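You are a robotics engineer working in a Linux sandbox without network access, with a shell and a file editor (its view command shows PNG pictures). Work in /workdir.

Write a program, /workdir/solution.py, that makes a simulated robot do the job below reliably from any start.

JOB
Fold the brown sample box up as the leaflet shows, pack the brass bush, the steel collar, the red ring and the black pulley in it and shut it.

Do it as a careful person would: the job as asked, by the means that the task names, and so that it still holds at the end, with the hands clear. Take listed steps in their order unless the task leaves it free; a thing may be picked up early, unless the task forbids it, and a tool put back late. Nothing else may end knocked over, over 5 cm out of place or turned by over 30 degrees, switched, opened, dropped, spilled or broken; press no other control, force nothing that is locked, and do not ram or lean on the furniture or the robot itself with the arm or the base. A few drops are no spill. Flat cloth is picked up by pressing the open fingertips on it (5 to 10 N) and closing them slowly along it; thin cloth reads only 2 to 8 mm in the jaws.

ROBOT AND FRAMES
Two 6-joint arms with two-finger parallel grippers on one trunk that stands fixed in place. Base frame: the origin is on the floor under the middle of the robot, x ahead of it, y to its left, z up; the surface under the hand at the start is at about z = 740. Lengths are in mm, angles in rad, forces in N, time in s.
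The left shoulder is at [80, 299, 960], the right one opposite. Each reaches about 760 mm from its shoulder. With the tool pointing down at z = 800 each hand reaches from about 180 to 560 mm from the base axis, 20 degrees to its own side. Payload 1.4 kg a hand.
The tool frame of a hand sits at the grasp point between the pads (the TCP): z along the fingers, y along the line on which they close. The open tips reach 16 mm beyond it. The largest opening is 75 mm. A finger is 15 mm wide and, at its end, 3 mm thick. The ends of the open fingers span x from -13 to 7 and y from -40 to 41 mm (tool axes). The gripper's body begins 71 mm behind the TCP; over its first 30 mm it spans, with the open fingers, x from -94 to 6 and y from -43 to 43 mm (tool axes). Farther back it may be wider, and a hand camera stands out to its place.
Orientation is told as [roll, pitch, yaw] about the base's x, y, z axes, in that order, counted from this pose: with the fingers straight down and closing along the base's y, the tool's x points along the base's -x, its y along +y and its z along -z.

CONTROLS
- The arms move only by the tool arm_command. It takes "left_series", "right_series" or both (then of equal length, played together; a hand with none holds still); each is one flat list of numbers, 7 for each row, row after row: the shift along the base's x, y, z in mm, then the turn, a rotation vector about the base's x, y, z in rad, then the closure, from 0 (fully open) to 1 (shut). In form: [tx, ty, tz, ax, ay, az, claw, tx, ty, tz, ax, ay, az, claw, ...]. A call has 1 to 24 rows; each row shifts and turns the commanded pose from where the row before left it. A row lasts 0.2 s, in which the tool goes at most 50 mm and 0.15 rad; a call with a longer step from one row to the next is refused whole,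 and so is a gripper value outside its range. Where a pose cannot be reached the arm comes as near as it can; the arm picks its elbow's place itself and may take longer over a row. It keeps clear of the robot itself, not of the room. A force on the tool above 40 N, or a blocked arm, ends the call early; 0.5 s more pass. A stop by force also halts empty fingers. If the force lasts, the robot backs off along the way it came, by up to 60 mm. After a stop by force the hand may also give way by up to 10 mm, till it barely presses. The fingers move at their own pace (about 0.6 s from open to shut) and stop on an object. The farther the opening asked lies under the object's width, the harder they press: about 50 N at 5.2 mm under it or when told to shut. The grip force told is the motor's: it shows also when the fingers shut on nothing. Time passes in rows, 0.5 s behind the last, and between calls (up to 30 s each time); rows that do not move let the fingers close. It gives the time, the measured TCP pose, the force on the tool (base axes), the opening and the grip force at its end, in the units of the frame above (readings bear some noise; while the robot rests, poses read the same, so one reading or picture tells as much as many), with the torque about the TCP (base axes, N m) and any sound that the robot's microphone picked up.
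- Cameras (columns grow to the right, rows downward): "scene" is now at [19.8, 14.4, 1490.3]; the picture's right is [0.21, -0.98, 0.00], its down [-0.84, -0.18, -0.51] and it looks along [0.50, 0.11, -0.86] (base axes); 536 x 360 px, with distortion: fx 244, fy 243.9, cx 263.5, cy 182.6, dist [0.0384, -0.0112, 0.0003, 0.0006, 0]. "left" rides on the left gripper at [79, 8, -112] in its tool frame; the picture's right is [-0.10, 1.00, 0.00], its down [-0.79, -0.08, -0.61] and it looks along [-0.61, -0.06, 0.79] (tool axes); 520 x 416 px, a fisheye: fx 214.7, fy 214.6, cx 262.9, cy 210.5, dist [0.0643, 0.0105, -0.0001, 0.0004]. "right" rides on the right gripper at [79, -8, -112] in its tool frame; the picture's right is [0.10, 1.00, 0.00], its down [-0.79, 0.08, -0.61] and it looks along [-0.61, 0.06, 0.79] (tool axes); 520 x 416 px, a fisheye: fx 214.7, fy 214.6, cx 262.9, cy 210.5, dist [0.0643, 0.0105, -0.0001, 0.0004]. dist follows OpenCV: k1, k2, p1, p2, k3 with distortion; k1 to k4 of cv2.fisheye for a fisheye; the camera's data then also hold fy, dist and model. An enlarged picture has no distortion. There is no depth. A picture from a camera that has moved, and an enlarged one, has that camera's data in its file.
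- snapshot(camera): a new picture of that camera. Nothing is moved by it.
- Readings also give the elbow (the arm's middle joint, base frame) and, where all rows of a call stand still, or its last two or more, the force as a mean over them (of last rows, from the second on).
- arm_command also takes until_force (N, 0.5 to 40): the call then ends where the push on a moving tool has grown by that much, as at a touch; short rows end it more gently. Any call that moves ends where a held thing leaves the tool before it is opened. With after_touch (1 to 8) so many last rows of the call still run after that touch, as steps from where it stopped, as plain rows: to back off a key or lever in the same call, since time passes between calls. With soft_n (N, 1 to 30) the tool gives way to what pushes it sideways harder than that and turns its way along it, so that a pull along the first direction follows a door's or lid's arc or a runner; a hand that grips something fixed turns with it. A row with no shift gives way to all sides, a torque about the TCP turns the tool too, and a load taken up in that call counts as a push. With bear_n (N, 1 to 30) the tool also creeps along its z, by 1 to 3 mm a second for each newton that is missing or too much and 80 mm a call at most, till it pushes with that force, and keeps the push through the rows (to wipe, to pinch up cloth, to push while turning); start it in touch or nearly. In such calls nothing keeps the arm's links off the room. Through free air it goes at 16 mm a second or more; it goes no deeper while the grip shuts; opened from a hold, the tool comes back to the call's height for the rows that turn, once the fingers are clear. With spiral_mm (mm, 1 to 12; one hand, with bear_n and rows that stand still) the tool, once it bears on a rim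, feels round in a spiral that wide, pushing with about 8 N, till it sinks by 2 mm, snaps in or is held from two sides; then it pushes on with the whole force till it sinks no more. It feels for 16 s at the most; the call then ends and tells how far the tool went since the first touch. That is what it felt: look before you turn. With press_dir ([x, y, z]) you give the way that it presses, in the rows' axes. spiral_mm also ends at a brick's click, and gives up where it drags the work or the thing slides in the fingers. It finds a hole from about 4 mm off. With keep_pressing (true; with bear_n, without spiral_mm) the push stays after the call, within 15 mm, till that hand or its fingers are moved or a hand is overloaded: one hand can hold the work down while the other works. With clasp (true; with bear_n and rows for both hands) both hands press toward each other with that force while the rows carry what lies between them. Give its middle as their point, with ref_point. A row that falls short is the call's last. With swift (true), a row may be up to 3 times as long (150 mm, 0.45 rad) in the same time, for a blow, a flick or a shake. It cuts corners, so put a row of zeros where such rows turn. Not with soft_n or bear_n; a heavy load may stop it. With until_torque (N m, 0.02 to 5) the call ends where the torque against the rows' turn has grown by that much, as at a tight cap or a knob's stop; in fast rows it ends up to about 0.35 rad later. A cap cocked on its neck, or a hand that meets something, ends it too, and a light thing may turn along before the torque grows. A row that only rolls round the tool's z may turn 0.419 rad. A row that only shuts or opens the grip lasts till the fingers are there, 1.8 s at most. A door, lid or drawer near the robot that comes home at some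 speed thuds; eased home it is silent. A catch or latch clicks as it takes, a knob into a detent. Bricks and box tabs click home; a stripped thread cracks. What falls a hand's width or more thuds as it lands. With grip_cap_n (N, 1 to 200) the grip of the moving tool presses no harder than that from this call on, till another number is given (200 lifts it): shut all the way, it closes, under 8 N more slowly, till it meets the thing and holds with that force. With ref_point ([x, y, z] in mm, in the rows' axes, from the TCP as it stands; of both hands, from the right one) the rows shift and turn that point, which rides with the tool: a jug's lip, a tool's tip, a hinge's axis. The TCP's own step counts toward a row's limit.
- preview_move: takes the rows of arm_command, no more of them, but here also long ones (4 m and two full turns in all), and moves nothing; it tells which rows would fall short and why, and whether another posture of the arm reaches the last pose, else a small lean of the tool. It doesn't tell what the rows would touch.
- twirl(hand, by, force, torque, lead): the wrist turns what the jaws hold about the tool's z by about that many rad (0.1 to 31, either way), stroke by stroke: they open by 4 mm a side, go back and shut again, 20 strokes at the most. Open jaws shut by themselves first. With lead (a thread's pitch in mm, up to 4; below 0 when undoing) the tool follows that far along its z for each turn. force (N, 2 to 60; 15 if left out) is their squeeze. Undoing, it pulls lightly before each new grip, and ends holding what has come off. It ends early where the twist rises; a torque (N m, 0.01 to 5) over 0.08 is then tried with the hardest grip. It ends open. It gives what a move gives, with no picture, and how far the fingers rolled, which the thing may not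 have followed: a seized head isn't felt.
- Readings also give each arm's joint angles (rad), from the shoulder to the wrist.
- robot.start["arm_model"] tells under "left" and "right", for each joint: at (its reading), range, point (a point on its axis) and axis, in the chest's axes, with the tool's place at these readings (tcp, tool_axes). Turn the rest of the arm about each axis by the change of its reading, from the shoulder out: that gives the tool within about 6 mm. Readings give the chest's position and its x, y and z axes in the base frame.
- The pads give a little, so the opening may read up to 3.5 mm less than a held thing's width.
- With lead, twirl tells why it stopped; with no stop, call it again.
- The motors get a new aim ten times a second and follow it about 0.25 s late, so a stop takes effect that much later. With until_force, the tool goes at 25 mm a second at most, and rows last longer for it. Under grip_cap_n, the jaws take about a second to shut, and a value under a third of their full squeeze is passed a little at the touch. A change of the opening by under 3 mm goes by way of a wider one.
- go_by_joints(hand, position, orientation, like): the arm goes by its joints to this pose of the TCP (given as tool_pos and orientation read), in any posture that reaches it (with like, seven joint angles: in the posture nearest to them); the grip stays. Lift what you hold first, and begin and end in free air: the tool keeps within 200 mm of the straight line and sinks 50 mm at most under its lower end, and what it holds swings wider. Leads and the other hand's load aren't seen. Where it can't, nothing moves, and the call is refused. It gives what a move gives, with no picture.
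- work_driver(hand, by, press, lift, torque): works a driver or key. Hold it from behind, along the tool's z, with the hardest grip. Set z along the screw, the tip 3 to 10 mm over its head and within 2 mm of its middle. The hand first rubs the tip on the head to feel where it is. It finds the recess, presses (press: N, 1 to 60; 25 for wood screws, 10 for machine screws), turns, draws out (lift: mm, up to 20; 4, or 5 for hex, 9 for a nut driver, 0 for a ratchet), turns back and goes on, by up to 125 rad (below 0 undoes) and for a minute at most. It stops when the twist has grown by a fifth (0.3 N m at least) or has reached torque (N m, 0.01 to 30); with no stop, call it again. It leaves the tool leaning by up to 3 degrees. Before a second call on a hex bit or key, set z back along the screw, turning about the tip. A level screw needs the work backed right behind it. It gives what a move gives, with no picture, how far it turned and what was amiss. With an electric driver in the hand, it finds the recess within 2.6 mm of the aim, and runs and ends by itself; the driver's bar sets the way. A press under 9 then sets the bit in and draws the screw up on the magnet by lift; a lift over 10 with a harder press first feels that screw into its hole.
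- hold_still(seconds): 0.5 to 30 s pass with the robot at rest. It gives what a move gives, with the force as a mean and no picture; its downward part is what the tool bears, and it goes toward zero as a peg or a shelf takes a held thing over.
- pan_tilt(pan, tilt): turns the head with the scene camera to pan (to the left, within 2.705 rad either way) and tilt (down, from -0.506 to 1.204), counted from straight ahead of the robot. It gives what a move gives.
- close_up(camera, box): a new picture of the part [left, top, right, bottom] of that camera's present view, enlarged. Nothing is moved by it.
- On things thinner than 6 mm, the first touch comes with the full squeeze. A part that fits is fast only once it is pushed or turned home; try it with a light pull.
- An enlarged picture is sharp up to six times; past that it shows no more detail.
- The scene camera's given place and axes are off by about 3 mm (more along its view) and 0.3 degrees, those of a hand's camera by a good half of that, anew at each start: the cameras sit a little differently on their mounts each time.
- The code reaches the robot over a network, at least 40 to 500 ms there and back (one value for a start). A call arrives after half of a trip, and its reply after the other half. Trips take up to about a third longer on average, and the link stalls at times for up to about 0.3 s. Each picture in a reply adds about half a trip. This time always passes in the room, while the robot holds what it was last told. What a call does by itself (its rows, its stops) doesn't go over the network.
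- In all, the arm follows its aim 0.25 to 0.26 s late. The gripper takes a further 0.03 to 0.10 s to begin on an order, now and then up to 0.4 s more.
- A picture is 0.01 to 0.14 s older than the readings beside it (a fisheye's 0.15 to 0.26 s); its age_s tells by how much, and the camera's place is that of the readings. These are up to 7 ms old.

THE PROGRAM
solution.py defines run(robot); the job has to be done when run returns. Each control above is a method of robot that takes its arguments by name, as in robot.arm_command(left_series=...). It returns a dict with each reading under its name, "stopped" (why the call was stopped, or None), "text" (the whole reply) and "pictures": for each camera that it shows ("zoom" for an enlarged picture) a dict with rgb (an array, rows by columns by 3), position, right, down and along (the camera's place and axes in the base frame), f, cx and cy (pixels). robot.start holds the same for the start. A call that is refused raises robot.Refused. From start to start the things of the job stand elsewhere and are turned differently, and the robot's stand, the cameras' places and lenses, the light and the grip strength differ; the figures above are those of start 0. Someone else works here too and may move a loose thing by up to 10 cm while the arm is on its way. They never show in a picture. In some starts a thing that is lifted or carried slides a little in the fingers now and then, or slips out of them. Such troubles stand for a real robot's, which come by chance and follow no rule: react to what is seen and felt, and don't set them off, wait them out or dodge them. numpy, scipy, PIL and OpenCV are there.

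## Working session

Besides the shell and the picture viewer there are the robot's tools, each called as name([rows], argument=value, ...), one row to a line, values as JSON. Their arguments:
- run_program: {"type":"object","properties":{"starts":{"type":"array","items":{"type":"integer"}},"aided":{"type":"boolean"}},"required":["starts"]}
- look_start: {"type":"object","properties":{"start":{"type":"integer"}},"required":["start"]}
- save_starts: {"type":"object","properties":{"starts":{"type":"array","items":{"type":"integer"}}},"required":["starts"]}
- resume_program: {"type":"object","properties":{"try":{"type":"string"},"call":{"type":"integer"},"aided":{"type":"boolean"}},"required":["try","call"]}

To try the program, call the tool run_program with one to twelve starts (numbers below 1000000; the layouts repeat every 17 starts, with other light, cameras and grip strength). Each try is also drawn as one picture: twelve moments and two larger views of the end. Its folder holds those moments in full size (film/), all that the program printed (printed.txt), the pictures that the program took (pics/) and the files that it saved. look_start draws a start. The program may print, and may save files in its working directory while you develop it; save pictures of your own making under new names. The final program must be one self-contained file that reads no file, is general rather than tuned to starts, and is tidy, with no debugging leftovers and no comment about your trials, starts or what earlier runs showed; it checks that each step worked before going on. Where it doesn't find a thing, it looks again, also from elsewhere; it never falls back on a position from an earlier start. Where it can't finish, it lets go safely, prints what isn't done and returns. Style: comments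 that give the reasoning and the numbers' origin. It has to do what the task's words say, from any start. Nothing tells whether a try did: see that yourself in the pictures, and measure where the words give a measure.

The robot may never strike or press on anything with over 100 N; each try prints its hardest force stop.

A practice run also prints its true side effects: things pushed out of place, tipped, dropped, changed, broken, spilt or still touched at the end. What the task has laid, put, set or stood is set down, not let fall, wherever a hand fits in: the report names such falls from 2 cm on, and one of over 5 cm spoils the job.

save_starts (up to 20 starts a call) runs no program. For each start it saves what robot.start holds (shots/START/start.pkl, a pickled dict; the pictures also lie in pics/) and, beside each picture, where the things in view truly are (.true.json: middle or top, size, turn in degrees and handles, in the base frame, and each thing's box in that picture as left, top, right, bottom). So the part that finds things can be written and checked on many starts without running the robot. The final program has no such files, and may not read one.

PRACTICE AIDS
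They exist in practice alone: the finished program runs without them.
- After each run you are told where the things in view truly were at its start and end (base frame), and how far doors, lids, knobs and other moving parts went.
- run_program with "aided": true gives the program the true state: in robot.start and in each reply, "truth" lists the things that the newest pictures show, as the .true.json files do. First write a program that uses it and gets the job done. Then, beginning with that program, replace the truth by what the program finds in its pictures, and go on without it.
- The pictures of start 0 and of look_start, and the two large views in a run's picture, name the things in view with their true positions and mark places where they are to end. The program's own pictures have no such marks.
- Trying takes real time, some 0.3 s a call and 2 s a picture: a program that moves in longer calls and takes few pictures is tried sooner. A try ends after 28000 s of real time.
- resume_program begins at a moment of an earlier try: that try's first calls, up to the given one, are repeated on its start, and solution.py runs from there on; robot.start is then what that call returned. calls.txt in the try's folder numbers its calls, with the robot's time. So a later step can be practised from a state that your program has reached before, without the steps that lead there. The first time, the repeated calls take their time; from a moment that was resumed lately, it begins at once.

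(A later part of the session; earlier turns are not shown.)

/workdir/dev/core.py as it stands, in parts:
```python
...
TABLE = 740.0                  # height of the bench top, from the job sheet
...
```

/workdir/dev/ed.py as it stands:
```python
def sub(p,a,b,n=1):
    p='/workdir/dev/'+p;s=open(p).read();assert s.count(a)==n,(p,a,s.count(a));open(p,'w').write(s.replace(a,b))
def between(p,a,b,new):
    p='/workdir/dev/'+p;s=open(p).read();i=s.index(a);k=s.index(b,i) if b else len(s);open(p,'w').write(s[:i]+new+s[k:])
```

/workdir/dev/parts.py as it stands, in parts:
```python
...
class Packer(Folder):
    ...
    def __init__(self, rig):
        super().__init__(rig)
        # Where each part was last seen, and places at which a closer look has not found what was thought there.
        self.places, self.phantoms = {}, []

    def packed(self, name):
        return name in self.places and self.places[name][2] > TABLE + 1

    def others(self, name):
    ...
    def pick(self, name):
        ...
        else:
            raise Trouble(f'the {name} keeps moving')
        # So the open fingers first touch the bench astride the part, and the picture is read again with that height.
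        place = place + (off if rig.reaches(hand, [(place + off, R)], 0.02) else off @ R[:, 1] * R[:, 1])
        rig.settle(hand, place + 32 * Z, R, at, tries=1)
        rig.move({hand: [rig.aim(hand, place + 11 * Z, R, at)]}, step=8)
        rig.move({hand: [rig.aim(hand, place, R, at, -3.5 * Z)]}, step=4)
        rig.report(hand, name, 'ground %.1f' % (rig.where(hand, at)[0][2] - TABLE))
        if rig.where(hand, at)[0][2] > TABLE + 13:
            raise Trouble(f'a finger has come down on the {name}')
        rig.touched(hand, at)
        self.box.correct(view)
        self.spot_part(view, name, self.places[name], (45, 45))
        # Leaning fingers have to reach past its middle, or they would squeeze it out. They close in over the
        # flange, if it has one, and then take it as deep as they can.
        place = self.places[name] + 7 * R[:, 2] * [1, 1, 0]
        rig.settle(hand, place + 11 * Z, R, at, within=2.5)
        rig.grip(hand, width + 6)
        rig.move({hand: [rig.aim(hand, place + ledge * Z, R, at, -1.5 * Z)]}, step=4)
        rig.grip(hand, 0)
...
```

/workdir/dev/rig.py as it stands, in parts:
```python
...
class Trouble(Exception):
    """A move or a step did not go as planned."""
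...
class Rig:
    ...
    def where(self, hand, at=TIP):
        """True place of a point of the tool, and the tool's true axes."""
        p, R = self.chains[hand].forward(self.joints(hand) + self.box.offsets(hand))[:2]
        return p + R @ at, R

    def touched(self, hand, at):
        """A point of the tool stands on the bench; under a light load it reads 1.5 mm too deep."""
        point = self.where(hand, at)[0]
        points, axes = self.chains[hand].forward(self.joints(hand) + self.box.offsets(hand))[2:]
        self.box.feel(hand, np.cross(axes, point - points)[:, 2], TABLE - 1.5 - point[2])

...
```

```bash
cd /workdir; grep -n "PARTS" dev/core.py | head; sed -n '/^PARTS/,/^$/p' dev/core.py; cat dev/rig.py
```

```text
482:PARTS = {'brass bush': (21, 3, 3, 28), 'steel collar': (20, 17, 0, 40),
491:    radius, height = PARTS[name][:2]
PARTS = {'brass bush': (21, 3, 3, 28), 'steel collar': (20, 17, 0, 40),
         'red ring': (23, 18, 0, 46), 'black pulley': (24, 18, 0, 48)}
ROUND = np.array([turn(Z, a) @ X for a in np.arange(20) * np.pi / 10])

import re
import time
from contextlib import suppress
from core import *

# ---------------------------------------------------------------- moving

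# N mm per rad: a joint's torque over the angle by which it trails its aim. At the tool that is about 0.35 N a mm,
# so steps of 4 mm a row meet a surface gently, and forces are set by aiming beyond it.
STIFFNESS = np.array([80, 80, 80, 10, 10, 10]) * 1e3
FELL_SHORT = r'(left|right) hand out of reach.*?\(row (\d+): .*?short by ([\d.]+) mm and ([\d.]+) rad'


class Trouble(Exception):
    """A move or a step did not go as planned."""


def leaning(yaw, lean=0, toward=0):
    """Tool turned by yaw about the vertical, its body then leant toward a compass direction (all degrees)."""
    return from_vector(rad(lean) * turn(Z, rad(toward)) @ Y) @ turn(Z, rad(yaw)) @ DOWN


class Rig:
    """The robot, with what has been seen of its errors and of the box.

    Poses are true ones; an aim is what has to be sent for one: (TCP, tool axes, opening or None to keep it).
    """

    def __init__(self, robot):
        self.robot, self.reply = robot, robot.start
        chest = np.array(robot.start['chest position'])
        self.chains = {h: Chain(robot.start['arm_model'][h], chest) for h in HANDS}
        self.box = Tracker(self.chains)
        self.sent = {h: read_pose(self.reply, h) for h in HANDS}
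        self.opening = {h: 75. for h in HANDS}
        self.lag = {h: np.zeros(6) for h in HANDS}
        self.clicks = 0

    def call(self, name, **arguments):
        """Use one of the robot's controls; keeps its readings and counts the clicks that it has heard."""
        try:
            reply = getattr(self.robot, name)(**arguments)
        except self.robot.Refused as refusal:
            raise Trouble(str(refusal))
        self.reply = {**self.reply, **reply}
        self.clicks += sum(line.count('click') for line in re.findall(r'heard:.*', reply['text']))
        return reply

    def joints(self, hand):
        """The joint angles at which the arm's model agrees with the tool's reading."""
        read = np.array(self.reply[hand + '_joint angles'])[Chain.USED]
        return self.chains[hand].inverse(*read_pose(self.reply, hand), read)[0]

    def width(self, hand):
        return self.reply[hand + '_grip_width']

    def where(self, hand, at=TIP):
        """True place of a point of the tool, and the tool's true axes."""
        p, R = self.chains[hand].forward(self.joints(hand) + self.box.offsets(hand))[:2]
        return p + R @ at, R

    def touched(self, hand, at):
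        """A point of the tool stands on the bench; under a light load it reads 1.5 mm too deep."""
        point = self.where(hand, at)[0]
        points, axes = self.chains[hand].forward(self.joints(hand) + self.box.offsets(hand))[2:]
        self.box.feel(hand, np.cross(axes, point - points)[:, 2], TABLE - 1.5 - point[2])

    def picture(self, camera):
        """A new picture, as a View."""
        # A hand camera's picture is up to 0.26 s old: it must not date from the end of the last move.
        time.sleep(0.3)
        picture = self.call('snapshot', camera=camera)['pictures'][camera]
        return self.box.view(picture, camera, self.joints(camera) if camera in HANDS else None)

    def look(self, camera):
        """Bring the box up to date from a new picture; the head camera helps where a hand's has lost it."""
        for eye in (camera, 'scene', camera):
            if self.box.follow(self.picture(eye)) > RECOGNISED and eye == camera:
                return
        raise Trouble('the box is not recognised')

    def solve(self, hand, point, R, at=TIP):
        """True joint angles that put the tool point `at` on `point`; None where there are none."""
        now = self.joints(hand)
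        for seed in (now, np.r_[now[:5], 0]):
            q, miss = self.chains[hand].inverse(point - R @ at, R, seed, self.box.offsets(hand))
            if miss < 1:
                return q

    def reaches(self, hand, poses, spare=0.06):
        """Whether all (point, R) are within reach with `spare` rad left in each joint for sag and pushing."""
        low, high = self.chains[hand].range.T + self.box.offsets(hand)
        solutions = (self.solve(hand, *pose) for pose in poses)
        return all(q is not None and (q > low + spare).all() and (q < high - spare).all() for q in solutions)

    def aim(self, hand, point, R, at=TIP, force=None, moment=0, opening=None):
        """The pose to send so that the tool point `at` truly comes to `point` and exerts a force (N) and a
        moment (N mm) there: the joints are springs, so each is sent its torque's worth beyond the place."""
        chain, q = self.chains[hand], self.solve(hand, point, R, at)
        if q is None:
            raise Trouble(f'the {hand} hand does not reach {np.round(point)}')
        if force is not None:
            points, axes = chain.forward(q)[2:]
            q = q + (axes * (np.cross(point - points, force) + moment)).sum(1) / STIFFNESS
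        return *chain.forward(q - self.box.offsets(hand) + self.lag[hand])[:2], opening

    def steps(self, hand, way, step, spin):
        """A way cut into aims that lie at most `step` mm and `spin` rad apart."""
        (p, R), opening, aims = self.sent[hand], self.opening[hand], []
        for p1, R1, opening1 in way:
            opening1 = opening if opening1 is None else opening1
            swing = to_vector(R1 @ R.T)
            n = int(max(1, np.ceil(np.linalg.norm(p1 - p) / step), np.ceil(np.linalg.norm(swing) / spin)))
            # The fingers open in step with the way, but shut in one go: only that gives their full squeeze.
            first = min(opening1, max(opening, self.width(hand))) if opening1 > opening else opening1
            aims += [(p + k * (p1 - p), from_vector(k * swing) @ R, first + k * (opening1 - first))
                     for k in np.arange(1, n + 1) / n]
            p, R, opening = p1, R1, opening1
        return aims

    def rows(self, hand, aims):
        """Aims as the flat series of arm_command."""
        before = [self.sent[hand], *aims]
        return [float(x) for (p1, R1, opening), (p, R, *_) in zip(aims, before)
                for x in (*p1 - p, *to_vector(R1 @ R.T), np.clip(1 - opening / 75, 0, 1))]

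    def move(self, ways, step=45, spin=0.14, **options):
        """Send each hand along its way, a list of aims, by at most `step` mm and `spin` rad a row
        (the robot takes 50 mm, 0.15 rad and 24 rows a call)."""
        shortfalls = 0
        while any(ways.values()):
            ways = {h: self.steps(h, way or [(*self.sent[h], None)], step, spin) for h, way in ways.items()}
            count = min(24, max(map(len, ways.values())))
            part = {h: (way + way[-1:] * count)[:count] for h, way in ways.items()}
            reply = self.call('arm_command', **{h + '_series': self.rows(h, part[h]) for h in ways}, **options)
            short = {h: (int(row), float(mm), float(angle))
                     for h, row, mm, angle in re.findall(FELL_SHORT, reply['text'])}
            # A row that falls short is the call's last, and the aim stays at the nearest pose within reach.
            count = min([count] + [row for row, _, _ in short.values()])
            for h in ways:
                (p, R, self.opening[h]), (p1, R1) = part[h][count - 1], read_pose(reply, h)
                _, mm, angle = short.get(h, (0, 0, 0))
                self.sent[h] = p + mm * unit(p1 - p), from_vector(angle * unit(to_vector(R1 @ R.T))) @ R
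            if 'commanded pose is now the measured' in reply['text']:
                # A stop takes the load off both arms; one that only holds the work down has to bear on it again.
                aims, self.sent = self.sent, {h: read_pose(reply, h) for h in HANDS}
                for h in HANDS:
                    if h not in ways and np.linalg.norm(aims[h][0] - self.sent[h][0]) > 3:
                        self.push(h, [(*aims[h], None)], step=6)
            # Aims lie beyond their poses by the load's worth, and ways through the air have room to spare.
            shortfalls += bool(short)
            if reply['stopped'] or shortfalls > 12 or any(mm > (25 if step > 30 else 8) or angle > 0.15
                                                          for _, mm, angle in short.values()):
                raise Trouble(reply['stopped'] or 'a pose was out of reach')
            ways = {h: way[count:] for h, way in ways.items()}

    def meets_body(self, hand, point, R, at):
        """Whether the robot would refuse to press down at a pose because the hand comes too near its trunk."""
        way = self.route(hand, point + 50 * Z, R, at, 75)[:-2] + [self.aim(hand, point, R, at, -4 * Z, opening=75)]
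        rows = self.rows(hand, self.steps(hand, way, np.inf, np.inf))
        return "robot's body" in self.call('preview_move', **{hand + '_series': rows})['text']

    def push(self, hand, way, **options):
        """A move on which card may spring out of the jaws: that stops the robot, but here it is no loss."""
        for _ in range(4):
            try:
                return self.move({hand: way}, **options)
            except Trouble as trouble:
                if 'left the tool' not in str(trouble):
                    raise
                way = way[-1:]

    def wait(self, seconds):
        self.call('hold_still', seconds=seconds)

    def grip(self, hand, opening, **options):
        self.move({hand: [(*self.sent[hand], opening)]}, **options)

    def route(self, hand, point, R, at=TIP, opening=None, clear=70):
        """Aims that take the hand up till its tips are `clear` mm over the bench, across and down to a pose.
        The way across is straight in the joints, so that no joint meets its end on it."""
        chain, now = self.chains[hand], self.joints(hand)
        level = TABLE + clear + (chain.forward(now + self.lag[hand])[0] - self.where(hand, 0 * Z)[0])[2]

        def raised(p, R):
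            return p + Z * max(0, level - (p + R @ TIP)[2]), R

        goal = self.aim(hand, point, R, at, opening=opening)
        first = chain.inverse(*raised(*self.sent[hand]), now)[0]
        last = chain.inverse(*raised(*goal[:2]), self.solve(hand, point, R, at))[0]
        count = int(abs(last - first).max() / 0.4) + 2
        way = [(*raised(*chain.forward(q)[:2]), None) for q in np.linspace(first, last, count)]
        # The goal is repeated for two rows, in which the arm comes to rest.
        return way[:-1] + [(*way[-1][:2], opening)] + [goal] * 3

    def learn_lag(self, hand):
        """In free air the gap between the aim and the reading is sag and friction; later aims allow for it."""
        q = self.joints(hand)
        self.lag[hand] = self.chains[hand].inverse(*self.sent[hand], q)[0] - q

    def travel(self, hand, point, R, at=TIP, opening=None, clear=70):
        """Go to a pose in free air by way of `route`."""
        self.move({hand: self.route(hand, point, R, at, opening, clear)}, grip_cap_n=200)
        self.learn_lag(hand)

    def settle(self, hand, point, R, at=TIP, within=1.5, tries=2):
        """Go the last bit to a pose in free air and work off what sag and friction leave of the way."""
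        for _ in range(tries):
            self.move({hand: [self.aim(hand, point, R, at)] * 2}, step=15)
            self.learn_lag(hand)
            if np.linalg.norm(self.where(hand, at)[0] - point) < within:
                break
```

```bash
cd /workdir; ls; ls runs 2>/dev/null | tail -5
```

```text
dev
pics
runs
shots
solution.py
start0
v
095_start229
095_start230
095_start231
095_start232
096_start230
```

```bash
cd /workdir/dev; for f in core rig steps parts shut; do cp $f.py ${f}_095.bak; done
cat > /tmp/e.py <<'EOF'
from ed import *
sub('parts.py', """        self.places, self.phantoms = {}, []

    def packed""", """        self.places, self.phantoms = {}, []
        # The part over which the fingers last stopped higher than the bench should be.
        self.doubted = None

    def packed""")
sub('parts.py', """        if rig.where(hand, at)[0][2] > TABLE + 13:
            raise Trouble(f'a finger has come down on the {name}')
        rig.touched(hand, at)
""", """        # Fingers that stop nearly a part's height too soon may stand on it. If they stop there again after a new
        # look, it is the hand's height that is off: 5 degrees at the wrist are 15 mm at the tips.
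        if rig.where(hand, at)[0][2] > TABLE + 13 and self.doubted != name:
            self.doubted = name
            raise Trouble(f'a finger may have come down on the {name}')
        self.doubted = None
        rig.touched(hand, at)
""")
EOF
PYTHONPATH=.:$PYTHONPATH python3 /tmp/e.py; cat shut.py; cat driver.py; grep -n "def feel" -A16 core.py
```

```text
from parts import *

# ---------------------------------------------------------------- shutting


class Closer(Packer):
    """Shuts the lid. Its wings and flap rest some 13 degrees short of square, so each would land on a wall unless
    a finger holds it in while the lid comes down."""

    @property
    def inward(self):
        """The sign of u toward the robot."""
        return 1 if self.near == '+' else -1

    def in_lid(self, lid, u, s, depth):
        """A point that turns with the lid: u toward the robot, s from its crease, and so deep under it."""
        R, t = self.box.frames(back=90, lid=lid)['lid']
        return R @ [self.inward * u, PANELS['lid'].at[1] + s, depth] + t

    def astride(self, lid, roll, opening, force=2, twist=0, u=29):
        """Aim for the rear hand with one fingertip on the lid. Rolled, it has the other down beside the near wing.
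        Twisted by 90 degrees, it has its camera toward the robot. Its wrist follows the lid from 38 degrees on."""
        across, along, under = self.box.frames(back=90, lid=max(lid, 38))['lid'][0].T
        near = self.inward * across
        z = np.cos(rad(roll)) * under - np.sin(rad(roll)) * near
        R = np.c_[-along, np.cross(z, -along), z]
        side = np.sign(R[:, 1] @ near)
        return self.rig.aim(self.rear, self.in_lid(lid, u, 112, -2), R @ turn(Z, rad(twist * side)),
                            TIP - side * opening / 2 * Y, force * unit(under - Z), opening=opening)

    def rear_tips(self):
        """The rear hand's inner and outer fingertip: toward the robot, above the lid's crease, and forward of it."""
        rig, (R, t) = self.rig, self.box.frames(back=90, lid=0)['lid']
        tips = [(rig.where(self.rear, TIP + s * rig.width(self.rear) / 2 * Y)[0] - t) @ R for s in (-1, 1)]
        return sorted(((tip - PANELS['lid'].at) * [self.inward, 1, 1] for tip in tips), key=lambda tip: tip[0])

    def lid_reached(self):
        """The lid's angle as the fingertip on it tells."""
        _, up, forward = self.rear_tips()[0]
        return deg(np.arctan2(forward + 2, up))

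    def lid_over(self):
        """With the lead hand holding the box, the rear hand pushes the back wall upright and the lid on to 32
        degrees, where the wings are just short of the side walls, and gets astride the lid's near edge."""
        rig, lead, rear = self.rig, self.lead, self.rear
        c = Crease(rig, 'back', -X)
        rig.travel(rear, c.point(120, 215), c.tool(-25), opening=0, clear=215)
        self.believe(back=(self.box.angles['back'] - 3, 6))
        rig.look(rear)
        self.hold_front(self.middle, rear)
        c, back, lid = Crease(rig, 'back', -X, 29), self.box.angles['back'], self.box.angles['lid']
        rig.move({rear: [rig.aim(rear, c.point(*(polar(215, back + lid) + [15, 25])), c.tool(-45)),
                         rig.aim(rear, *self.on_lid(c, back, lid, 175, 12)[:2]),
                         rig.aim(rear, *self.on_lid(c, back, lid, off=6))]}, step=25)
        rig.move({rear: [rig.aim(rear, *self.on_lid(c, b, lid + 9, r, force=2))
                         for b, r in np.linspace((back, 124), (90, 112), 5)]}, step=15)
        rig.move({rear: [self.astride(a, 0, 0, twist=twist) for a, twist in np.linspace((14, 80), (24, 0), 5)]},
                 step=12)
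        rig.move({rear: [self.astride(25, *way) for way in ((0, 25), (0, 50), (0, 75), (10, 75), (20, 75))]}, step=8)
        self.believe(back=(90, 1), lid=(25, 4), **{'back ear' + k: (90, 1) for k in '+-'})
        self.box.follow(rig.picture(rear))
        rig.move({rear: [self.astride(26, *way) for way in ((22, 69), (23, 62), (24, 55))]}, step=8)
        rig.report(rear, 'lid', 'astride')
        # The lead hand rolls out from under the flap about its outer tip, which keeps the box from sliding off.
        f = Crease(rig, 'front', -X)
        rig.push(lead, [rig.aim(lead, f.point(CARD / 2, up), f.tool(tilt), f.tip(opening / 2), -f.out, opening=opening)
                        for up, tilt, opening in ((32, 0, 9), (34, -8, 20), (38, -28, 26), (40, -50, 26))],
                 step=8, spin=0.1)
        rig.move({rear: [self.astride(32, 24, 55)]}, step=8)

    def tuck_wings(self, half):
        """Each hand holds one wing `half` mm from the lid's middle (the side walls' faces are at 90) while the lid
        comes down. Tells whether they went in; if not, the lid is let back up."""
        rig, lead, rear = self.rig, self.lead, self.rear
        f = Crease(rig, 'front', -X)
        R, edge = f.tool(-50), TIP + [6, 0, -2]
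        rig.move({lead: [rig.aim(lead, f.point(25, 62), R, opening=26),
                         rig.aim(lead, f.point(35, 105), R, opening=0)]}, step=15)
        self.believe(lid=(36, 4), **{'wing' + self.near: (108, 10)})
        rig.move({lead: [rig.aim(lead, self.in_lid(36, -115, s, depth), R, edge)
                         for s, depth in ((140, 90), (110, 35), (110, 35))]})
        rig.learn_lag(lead)
        rig.look(lead)
        lid = self.box.angles['lid']
        rig.settle(lead, self.in_lid(lid, -108, 88, 22), R, edge, tries=1)
        rig.settle(lead, self.in_lid(lid, -half, 88, 22), R, edge, within=3)
        # The near wing's spring shoves the soft arm aside, so that is sent farther till its fingertip is there.
        u = 29
        for _ in range(3):
            out = self.rear_tips()[1][0] - half
            rig.report(rear, 'lid', 'far wing %.1f' % out)
            if out < 1.5:
                break
            u -= min(1.3 * out, 8)
            rig.move({rear: [self.astride(32, 24, 55, u=u)] * 2}, step=4)
        rig.move({lead: [rig.aim(lead, self.in_lid(a, -half, 88, 22), R, edge) for a in (46, 58)],
                  rear: [self.astride(a, 24, 55, u=u) for a in (46, 58)]}, step=6)
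        lid = self.lid_reached()
        rig.report(rear, 'lid', 'wings in %.0f' % lid)
        away = [rig.aim(lead, self.in_lid(58, -112, s, depth), R, edge) for s, depth in ((88, 22), (180, 15))]
        rig.move({lead: away + [rig.aim(lead, f.point(25, 100), R)] * 3,
                  rear: [self.astride(min(58, lid), *way) for way in ((21, 67), (15, 75))]}, step=20)
        self.believe(lid=(lid - 3, 5), **{'wing' + k: (89, 2) for k in '+-'})
        rig.learn_lag(lead)
        rig.look(lead)
        # A wing that stands on its side wall stops the lid at about 42 degrees.
        if self.box.angles['lid'] > 49:
            return True
        rig.move({rear: [self.astride(*way) for way in (
            (30, 15, 75), (26, 22, 69), (26, 23, 62), (26, 24, 55), (32, 24, 55))]}, step=8)
        return False

    def tuck_flap(self, over):
        """The lead hand bends the flap in to `over` degrees (it passes the front wall from 97 on) while the lid
        comes down. Tells whether it went in; if not, the lid is let back up."""
        rig, lead, rear = self.rig, self.lead, self.rear
        R, lid = Crease(rig, 'front', -X).tool(-55), self.box.angles['lid']
        # The rear hand's aim for 58 degrees holds the lid at what has just been seen.
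        ahead = lid - 58

        def on_flap(lid, flap, r, force=0):
            A, t = self.box.frames(back=90, lid=lid, flap=flap)['flap']
            return A @ (PANELS['flap'].at + [-8 * self.inward, r, -CARD]) + t, R, TIP, force * A[:, 2]

        rig.settle(lead, *on_flap(lid, 62, 28)[:2], tries=1)
        rig.move({lead: [rig.aim(lead, *on_flap(lid, flap, 27, force)) for flap, force in ((85, 1), (over, 3))]},
                 step=5)
        # The fingertip climbs the flap as that goes down, so that it stays over the front wall.
        for a, flap, r in ((68, over, 26), (73, over - 2, 24), (79, over - 7, 20)):
            rig.move({lead: [rig.aim(lead, *on_flap(a, flap, r, 3))], rear: [self.astride(a - ahead, 15, 75, 3)]},
                     step=4)
        rig.move({lead: [rig.aim(lead, on_flap(79, 101, 20)[0] - k * R[:, 2], R) for k in (10, 70, 70, 70)]}, step=15)
        self.believe(lid=(79, 4), flap=(92, 5))
        rig.look(lead)
        rig.move({rear: [self.astride(a, 15, 75, force) for a, force in ((84, 3), (90, 4))]}, step=5)
        # A flap that stands on the front wall stops the lid at about 73 degrees; it is not forced.
        if self.lid_reached() > 80:
            rig.move({rear: [self.astride(90, 15, 75, 9)]}, step=5)
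            rig.wait(2)
        rig.report(rear, 'lid', 'pressed %.0f' % self.lid_reached())
        if self.lid_reached() > 83:
            return True
        rig.move({rear: [self.astride(a, 15, 75) for a in (73, 65, 58)],
                  lead: [rig.aim(lead, Crease(rig, 'front', -X).point(25, 100), R)]}, step=8)
        self.believe(lid=(58, 5), flap=(78, 6))
        rig.look(lead)
        return False

    def regain_lid(self):
        """Put the hands back to where tuck_wings leaves them, at a lid whose wings are in already."""
        rig, f = self.rig, Crease(self.rig, 'front', -X)
        rig.travel(self.lead, f.point(25, 100), f.tool(-50), opening=0, clear=120)
        self.believe(lid=(self.box.angles['lid'], 10))
        rig.look(self.lead)
        lid = self.box.angles['lid']
        p, R, _ = self.astride(lid, 15, 75, 0)
        rig.travel(self.rear, p - 35 * R[:, 2], R, 0 * Z, 75, clear=190)
        rig.move({self.rear: [self.astride(lid, 15, 75)]}, step=6)


# ---------------------------------------------------------------- the job


class Job(Closer):
    """The leaflet's steps in their order. Each starts from what the pictures show, so it can be taken up again."""

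    def __init__(self, rig):
        super().__init__(rig)
        # Whether the parts are out of the way, and how many mm the box may lie off the station.
        self.cleared, self.slack = False, 24

    def bring(self, crease=None):
        """Have the box at the station, where the hands reach all of its creases. One that is to be pressed on
        has to lie over the bench, and so far out that the gripper clears the trunk."""
        pressed = crease is not None and crease[-1] == self.near and self.bend(crease) < 38
        self.station[0] = max(self.edge + (115 if crease else 88), 388)
        for _ in range(4):
            gap = self.gap(self.station)
            astray = np.hypot(*gap[:2]) > self.slack or abs(gap[2]) > self.slack / 240 or (
                pressed and Crease(self.rig, crease, Y).origin[0] < max(self.edge + 13, 286))
            self.slack = 24
            if astray and self.held_down:
                self.let_go(self.rear)
            if not self.cleared or np.hypot(*gap[:2]) > 50:
                self.clear_bench()
                self.cleared = True
            if not astray:
                return
            self.drag()
            self.park(*HANDS)
            self.rig.look('scene')
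        raise Trouble('the box does not come to where the hands can work on it')

    def stand_up(self, hand, name, along=0):
        """Work on a panel till it is seen to stay up. From 38 degrees on a finger fits under it."""
        for _ in range(10):
            if self.bend(name) > MOST - 5:
                return
            self.bring(name)
            (self.roll if self.bend(name) < 38 else self.overfold)(hand, name, along)
        raise Trouble(f'the {name} does not stay up')

    def sides(self):
        for k in (self.near, self.far):
            self.stand_up(self.lead, 'side' + k, 25)

    def ears(self):
        for name in (ear + k for ear in ('back ear', 'front ear') for k in (self.far, self.near)):
            for _ in range(3):
                if self.box.angles[name] > MOST - 7:
                    break
                self.bring()
                self.hold_down()
                self.fold_ear(name)
            else:
                raise Trouble(f'the {name} does not stay in')

    def front(self):
        self.hold_down()
        if self.box.angles['front'] < 15:
            self.raise_front()
        if self.bend('inner') < 38:
            self.fold_top()
        self.lock_front()
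        self.let_go(self.rear)
        self.park(*HANDS)

    def wings(self):
        for name, along in (('wing' + self.near, 0), ('wing' + self.far, 0), ('flap', 30)):
            self.stand_up(self.rear, name, along)

    def back(self):
        if self.box.angles['back'] + self.box.angles['lid'] < 8:
            self.lift_lid()
        else:
            self.hold_ears()
        self.raise_back()
        self.centre_box()

    def fill(self):
        """Pack the parts, and count them in a last look from above before the lid hides them."""
        self.pack()
        self.park(self.rear)
        view = self.peer_in()
        missing = [name for name in PARTS if not self.spot_part(view, name, self.places[name], (25, 25))]
        self.park(self.lead)
        if missing:
            self.survey(missing)
            if not all(map(self.packed, PARTS)):
                raise Trouble('not in the box: ' + ', '.join(missing))

    def shut(self):
        """Tuck the wings and then the flap in, farther at each attempt, and see that the lid stays down alone."""
        if self.box.angles['lid'] < 49:
            self.lid_over()
            if not any(self.tuck_wings(half) for half in (84, 80, 76)):
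                raise Trouble('the wings do not go in')
        else:
            self.regain_lid()
        if not any(self.tuck_flap(over) for over in (117, 127, 137)):
            raise Trouble('the flap does not go in')
        self.let_go(self.rear)
        self.believe(lid=(90, 5), flap=(89, 2))
        self.rig.look(self.lead)
        if self.box.angles['lid'] < 80:
            raise Trouble('the lid does not stay shut')
        self.park(*HANDS)

    def back_off(self, guesses):
        """After a mishap: let go of everything, draw the hands straight back, and see how things stand.
        The guesses are states that the creases may have sprung to."""
        rig = self.rig
        self.held_down, self.slack = False, 10
        with suppress(Trouble):
            self.recover()
        for hand in HANDS:
            point, R = rig.where(hand)
            if point[2] < TABLE + 160:
                with suppress(Trouble):
                    rig.push(hand, [rig.aim(hand, point, R)], step=10)
                with suppress(Trouble):
                    rig.push(hand, [(*rig.sent[hand], min(75, rig.width(hand) + 20))], grip_cap_n=200)
                    p, R = rig.sent[hand]
                    rig.push(hand, [(p - 55 * R[:, 2], R, None)], step=12)
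        for hand in HANDS:
            with suppress(Trouble):
                self.park(hand)
        self.box.loosen(15, 0.08)
        with suppress(Trouble):
            self.box.choose([rig.picture(camera) for camera in ('scene', *HANDS)], [{}, *guesses])

    def plan(self):
        """Each step with its name, and with the stages at which a mishap may leave it."""
        rolls = [dict(front=f, top=t, inner=i) for f, t, i in ((30, 5, 16), (45, 55, 25), (60, 60, 70), (88, 78, 102))]
        lids = [dict(back=b, lid=l, flap=f)
                for b, l, f in ((0, 0, 77), (28, 0, 77), (47, 22, 77), (88, 60, 80), (90, 90, 89))]
        return [('finding the box', self.find_box, []),
                ('raising the sides', self.sides, []),
                ('turning the ears in', self.ears, []),
                ('rolling the front wall in', self.front, rolls),
                ('raising the wings and the flap', self.wings, []),
                ('raising the back wall', self.back, lids[:2]),
                ('packing the parts', self.fill, []),
                ('shutting the lid', self.shut, lids[1:])]

    def do(self):
        """Give each step four attempts. Whatever goes wrong, the hands let go before anything else is done."""
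        plan = self.plan()
        for index, (_, step, guesses) in enumerate(plan):
            for _ in range(4):
                self.rig.say('== ' + step.__name__)
                try:
                    step()
                    break
                except Exception as mishap:
                    reason = str(mishap)
                    self.rig.note_mishap(mishap)
                    self.back_off(guesses)
            else:
                print(f'Stopped ({reason}). Not done: ' + ', '.join(what for what, _, _ in plan[index:]) + '.')
                return
        print('The box is folded, packed and shut.')
import sys
sys.path.insert(0,'/workdir/dev')
from lab import *
from shut import *
@guarded
def run(g,j):
    j.do()
335:    def feel(self, hand, slopes, error):
336-        """Take in a touch, good to 1.5 mm, that finds a hand `error` mm off along a direction with these slopes
337-        in its joints."""
338-        row = np.zeros(len(self.x))
339-        row[self.LASTING[hand]] = row[self.LOCAL[hand]] = slopes
340-        gain = self.P @ row / (row @ self.P @ row + 1.5 ** 2)
341-        self.x, self.P = self.x + gain * error, self.P - np.outer(gain, row @ self.P)
342-
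343-    def view(self, picture, camera, q=None):
344-        """Wrap a new picture; q: the joint readings of the hand that carries the camera."""
345-        view = View(picture, self.casts.get(camera))
346-        self.casts[camera] = view.cast
347-        view.camera, view.q, view.given = camera, q, (view.eye, view.R)
348-        if camera in HANDS:
349-            self.forget(np.r_[self.LOCAL[camera]], 0, self.LOCAL_SPREAD)
350-        self.correct(view)
351-        return view
```

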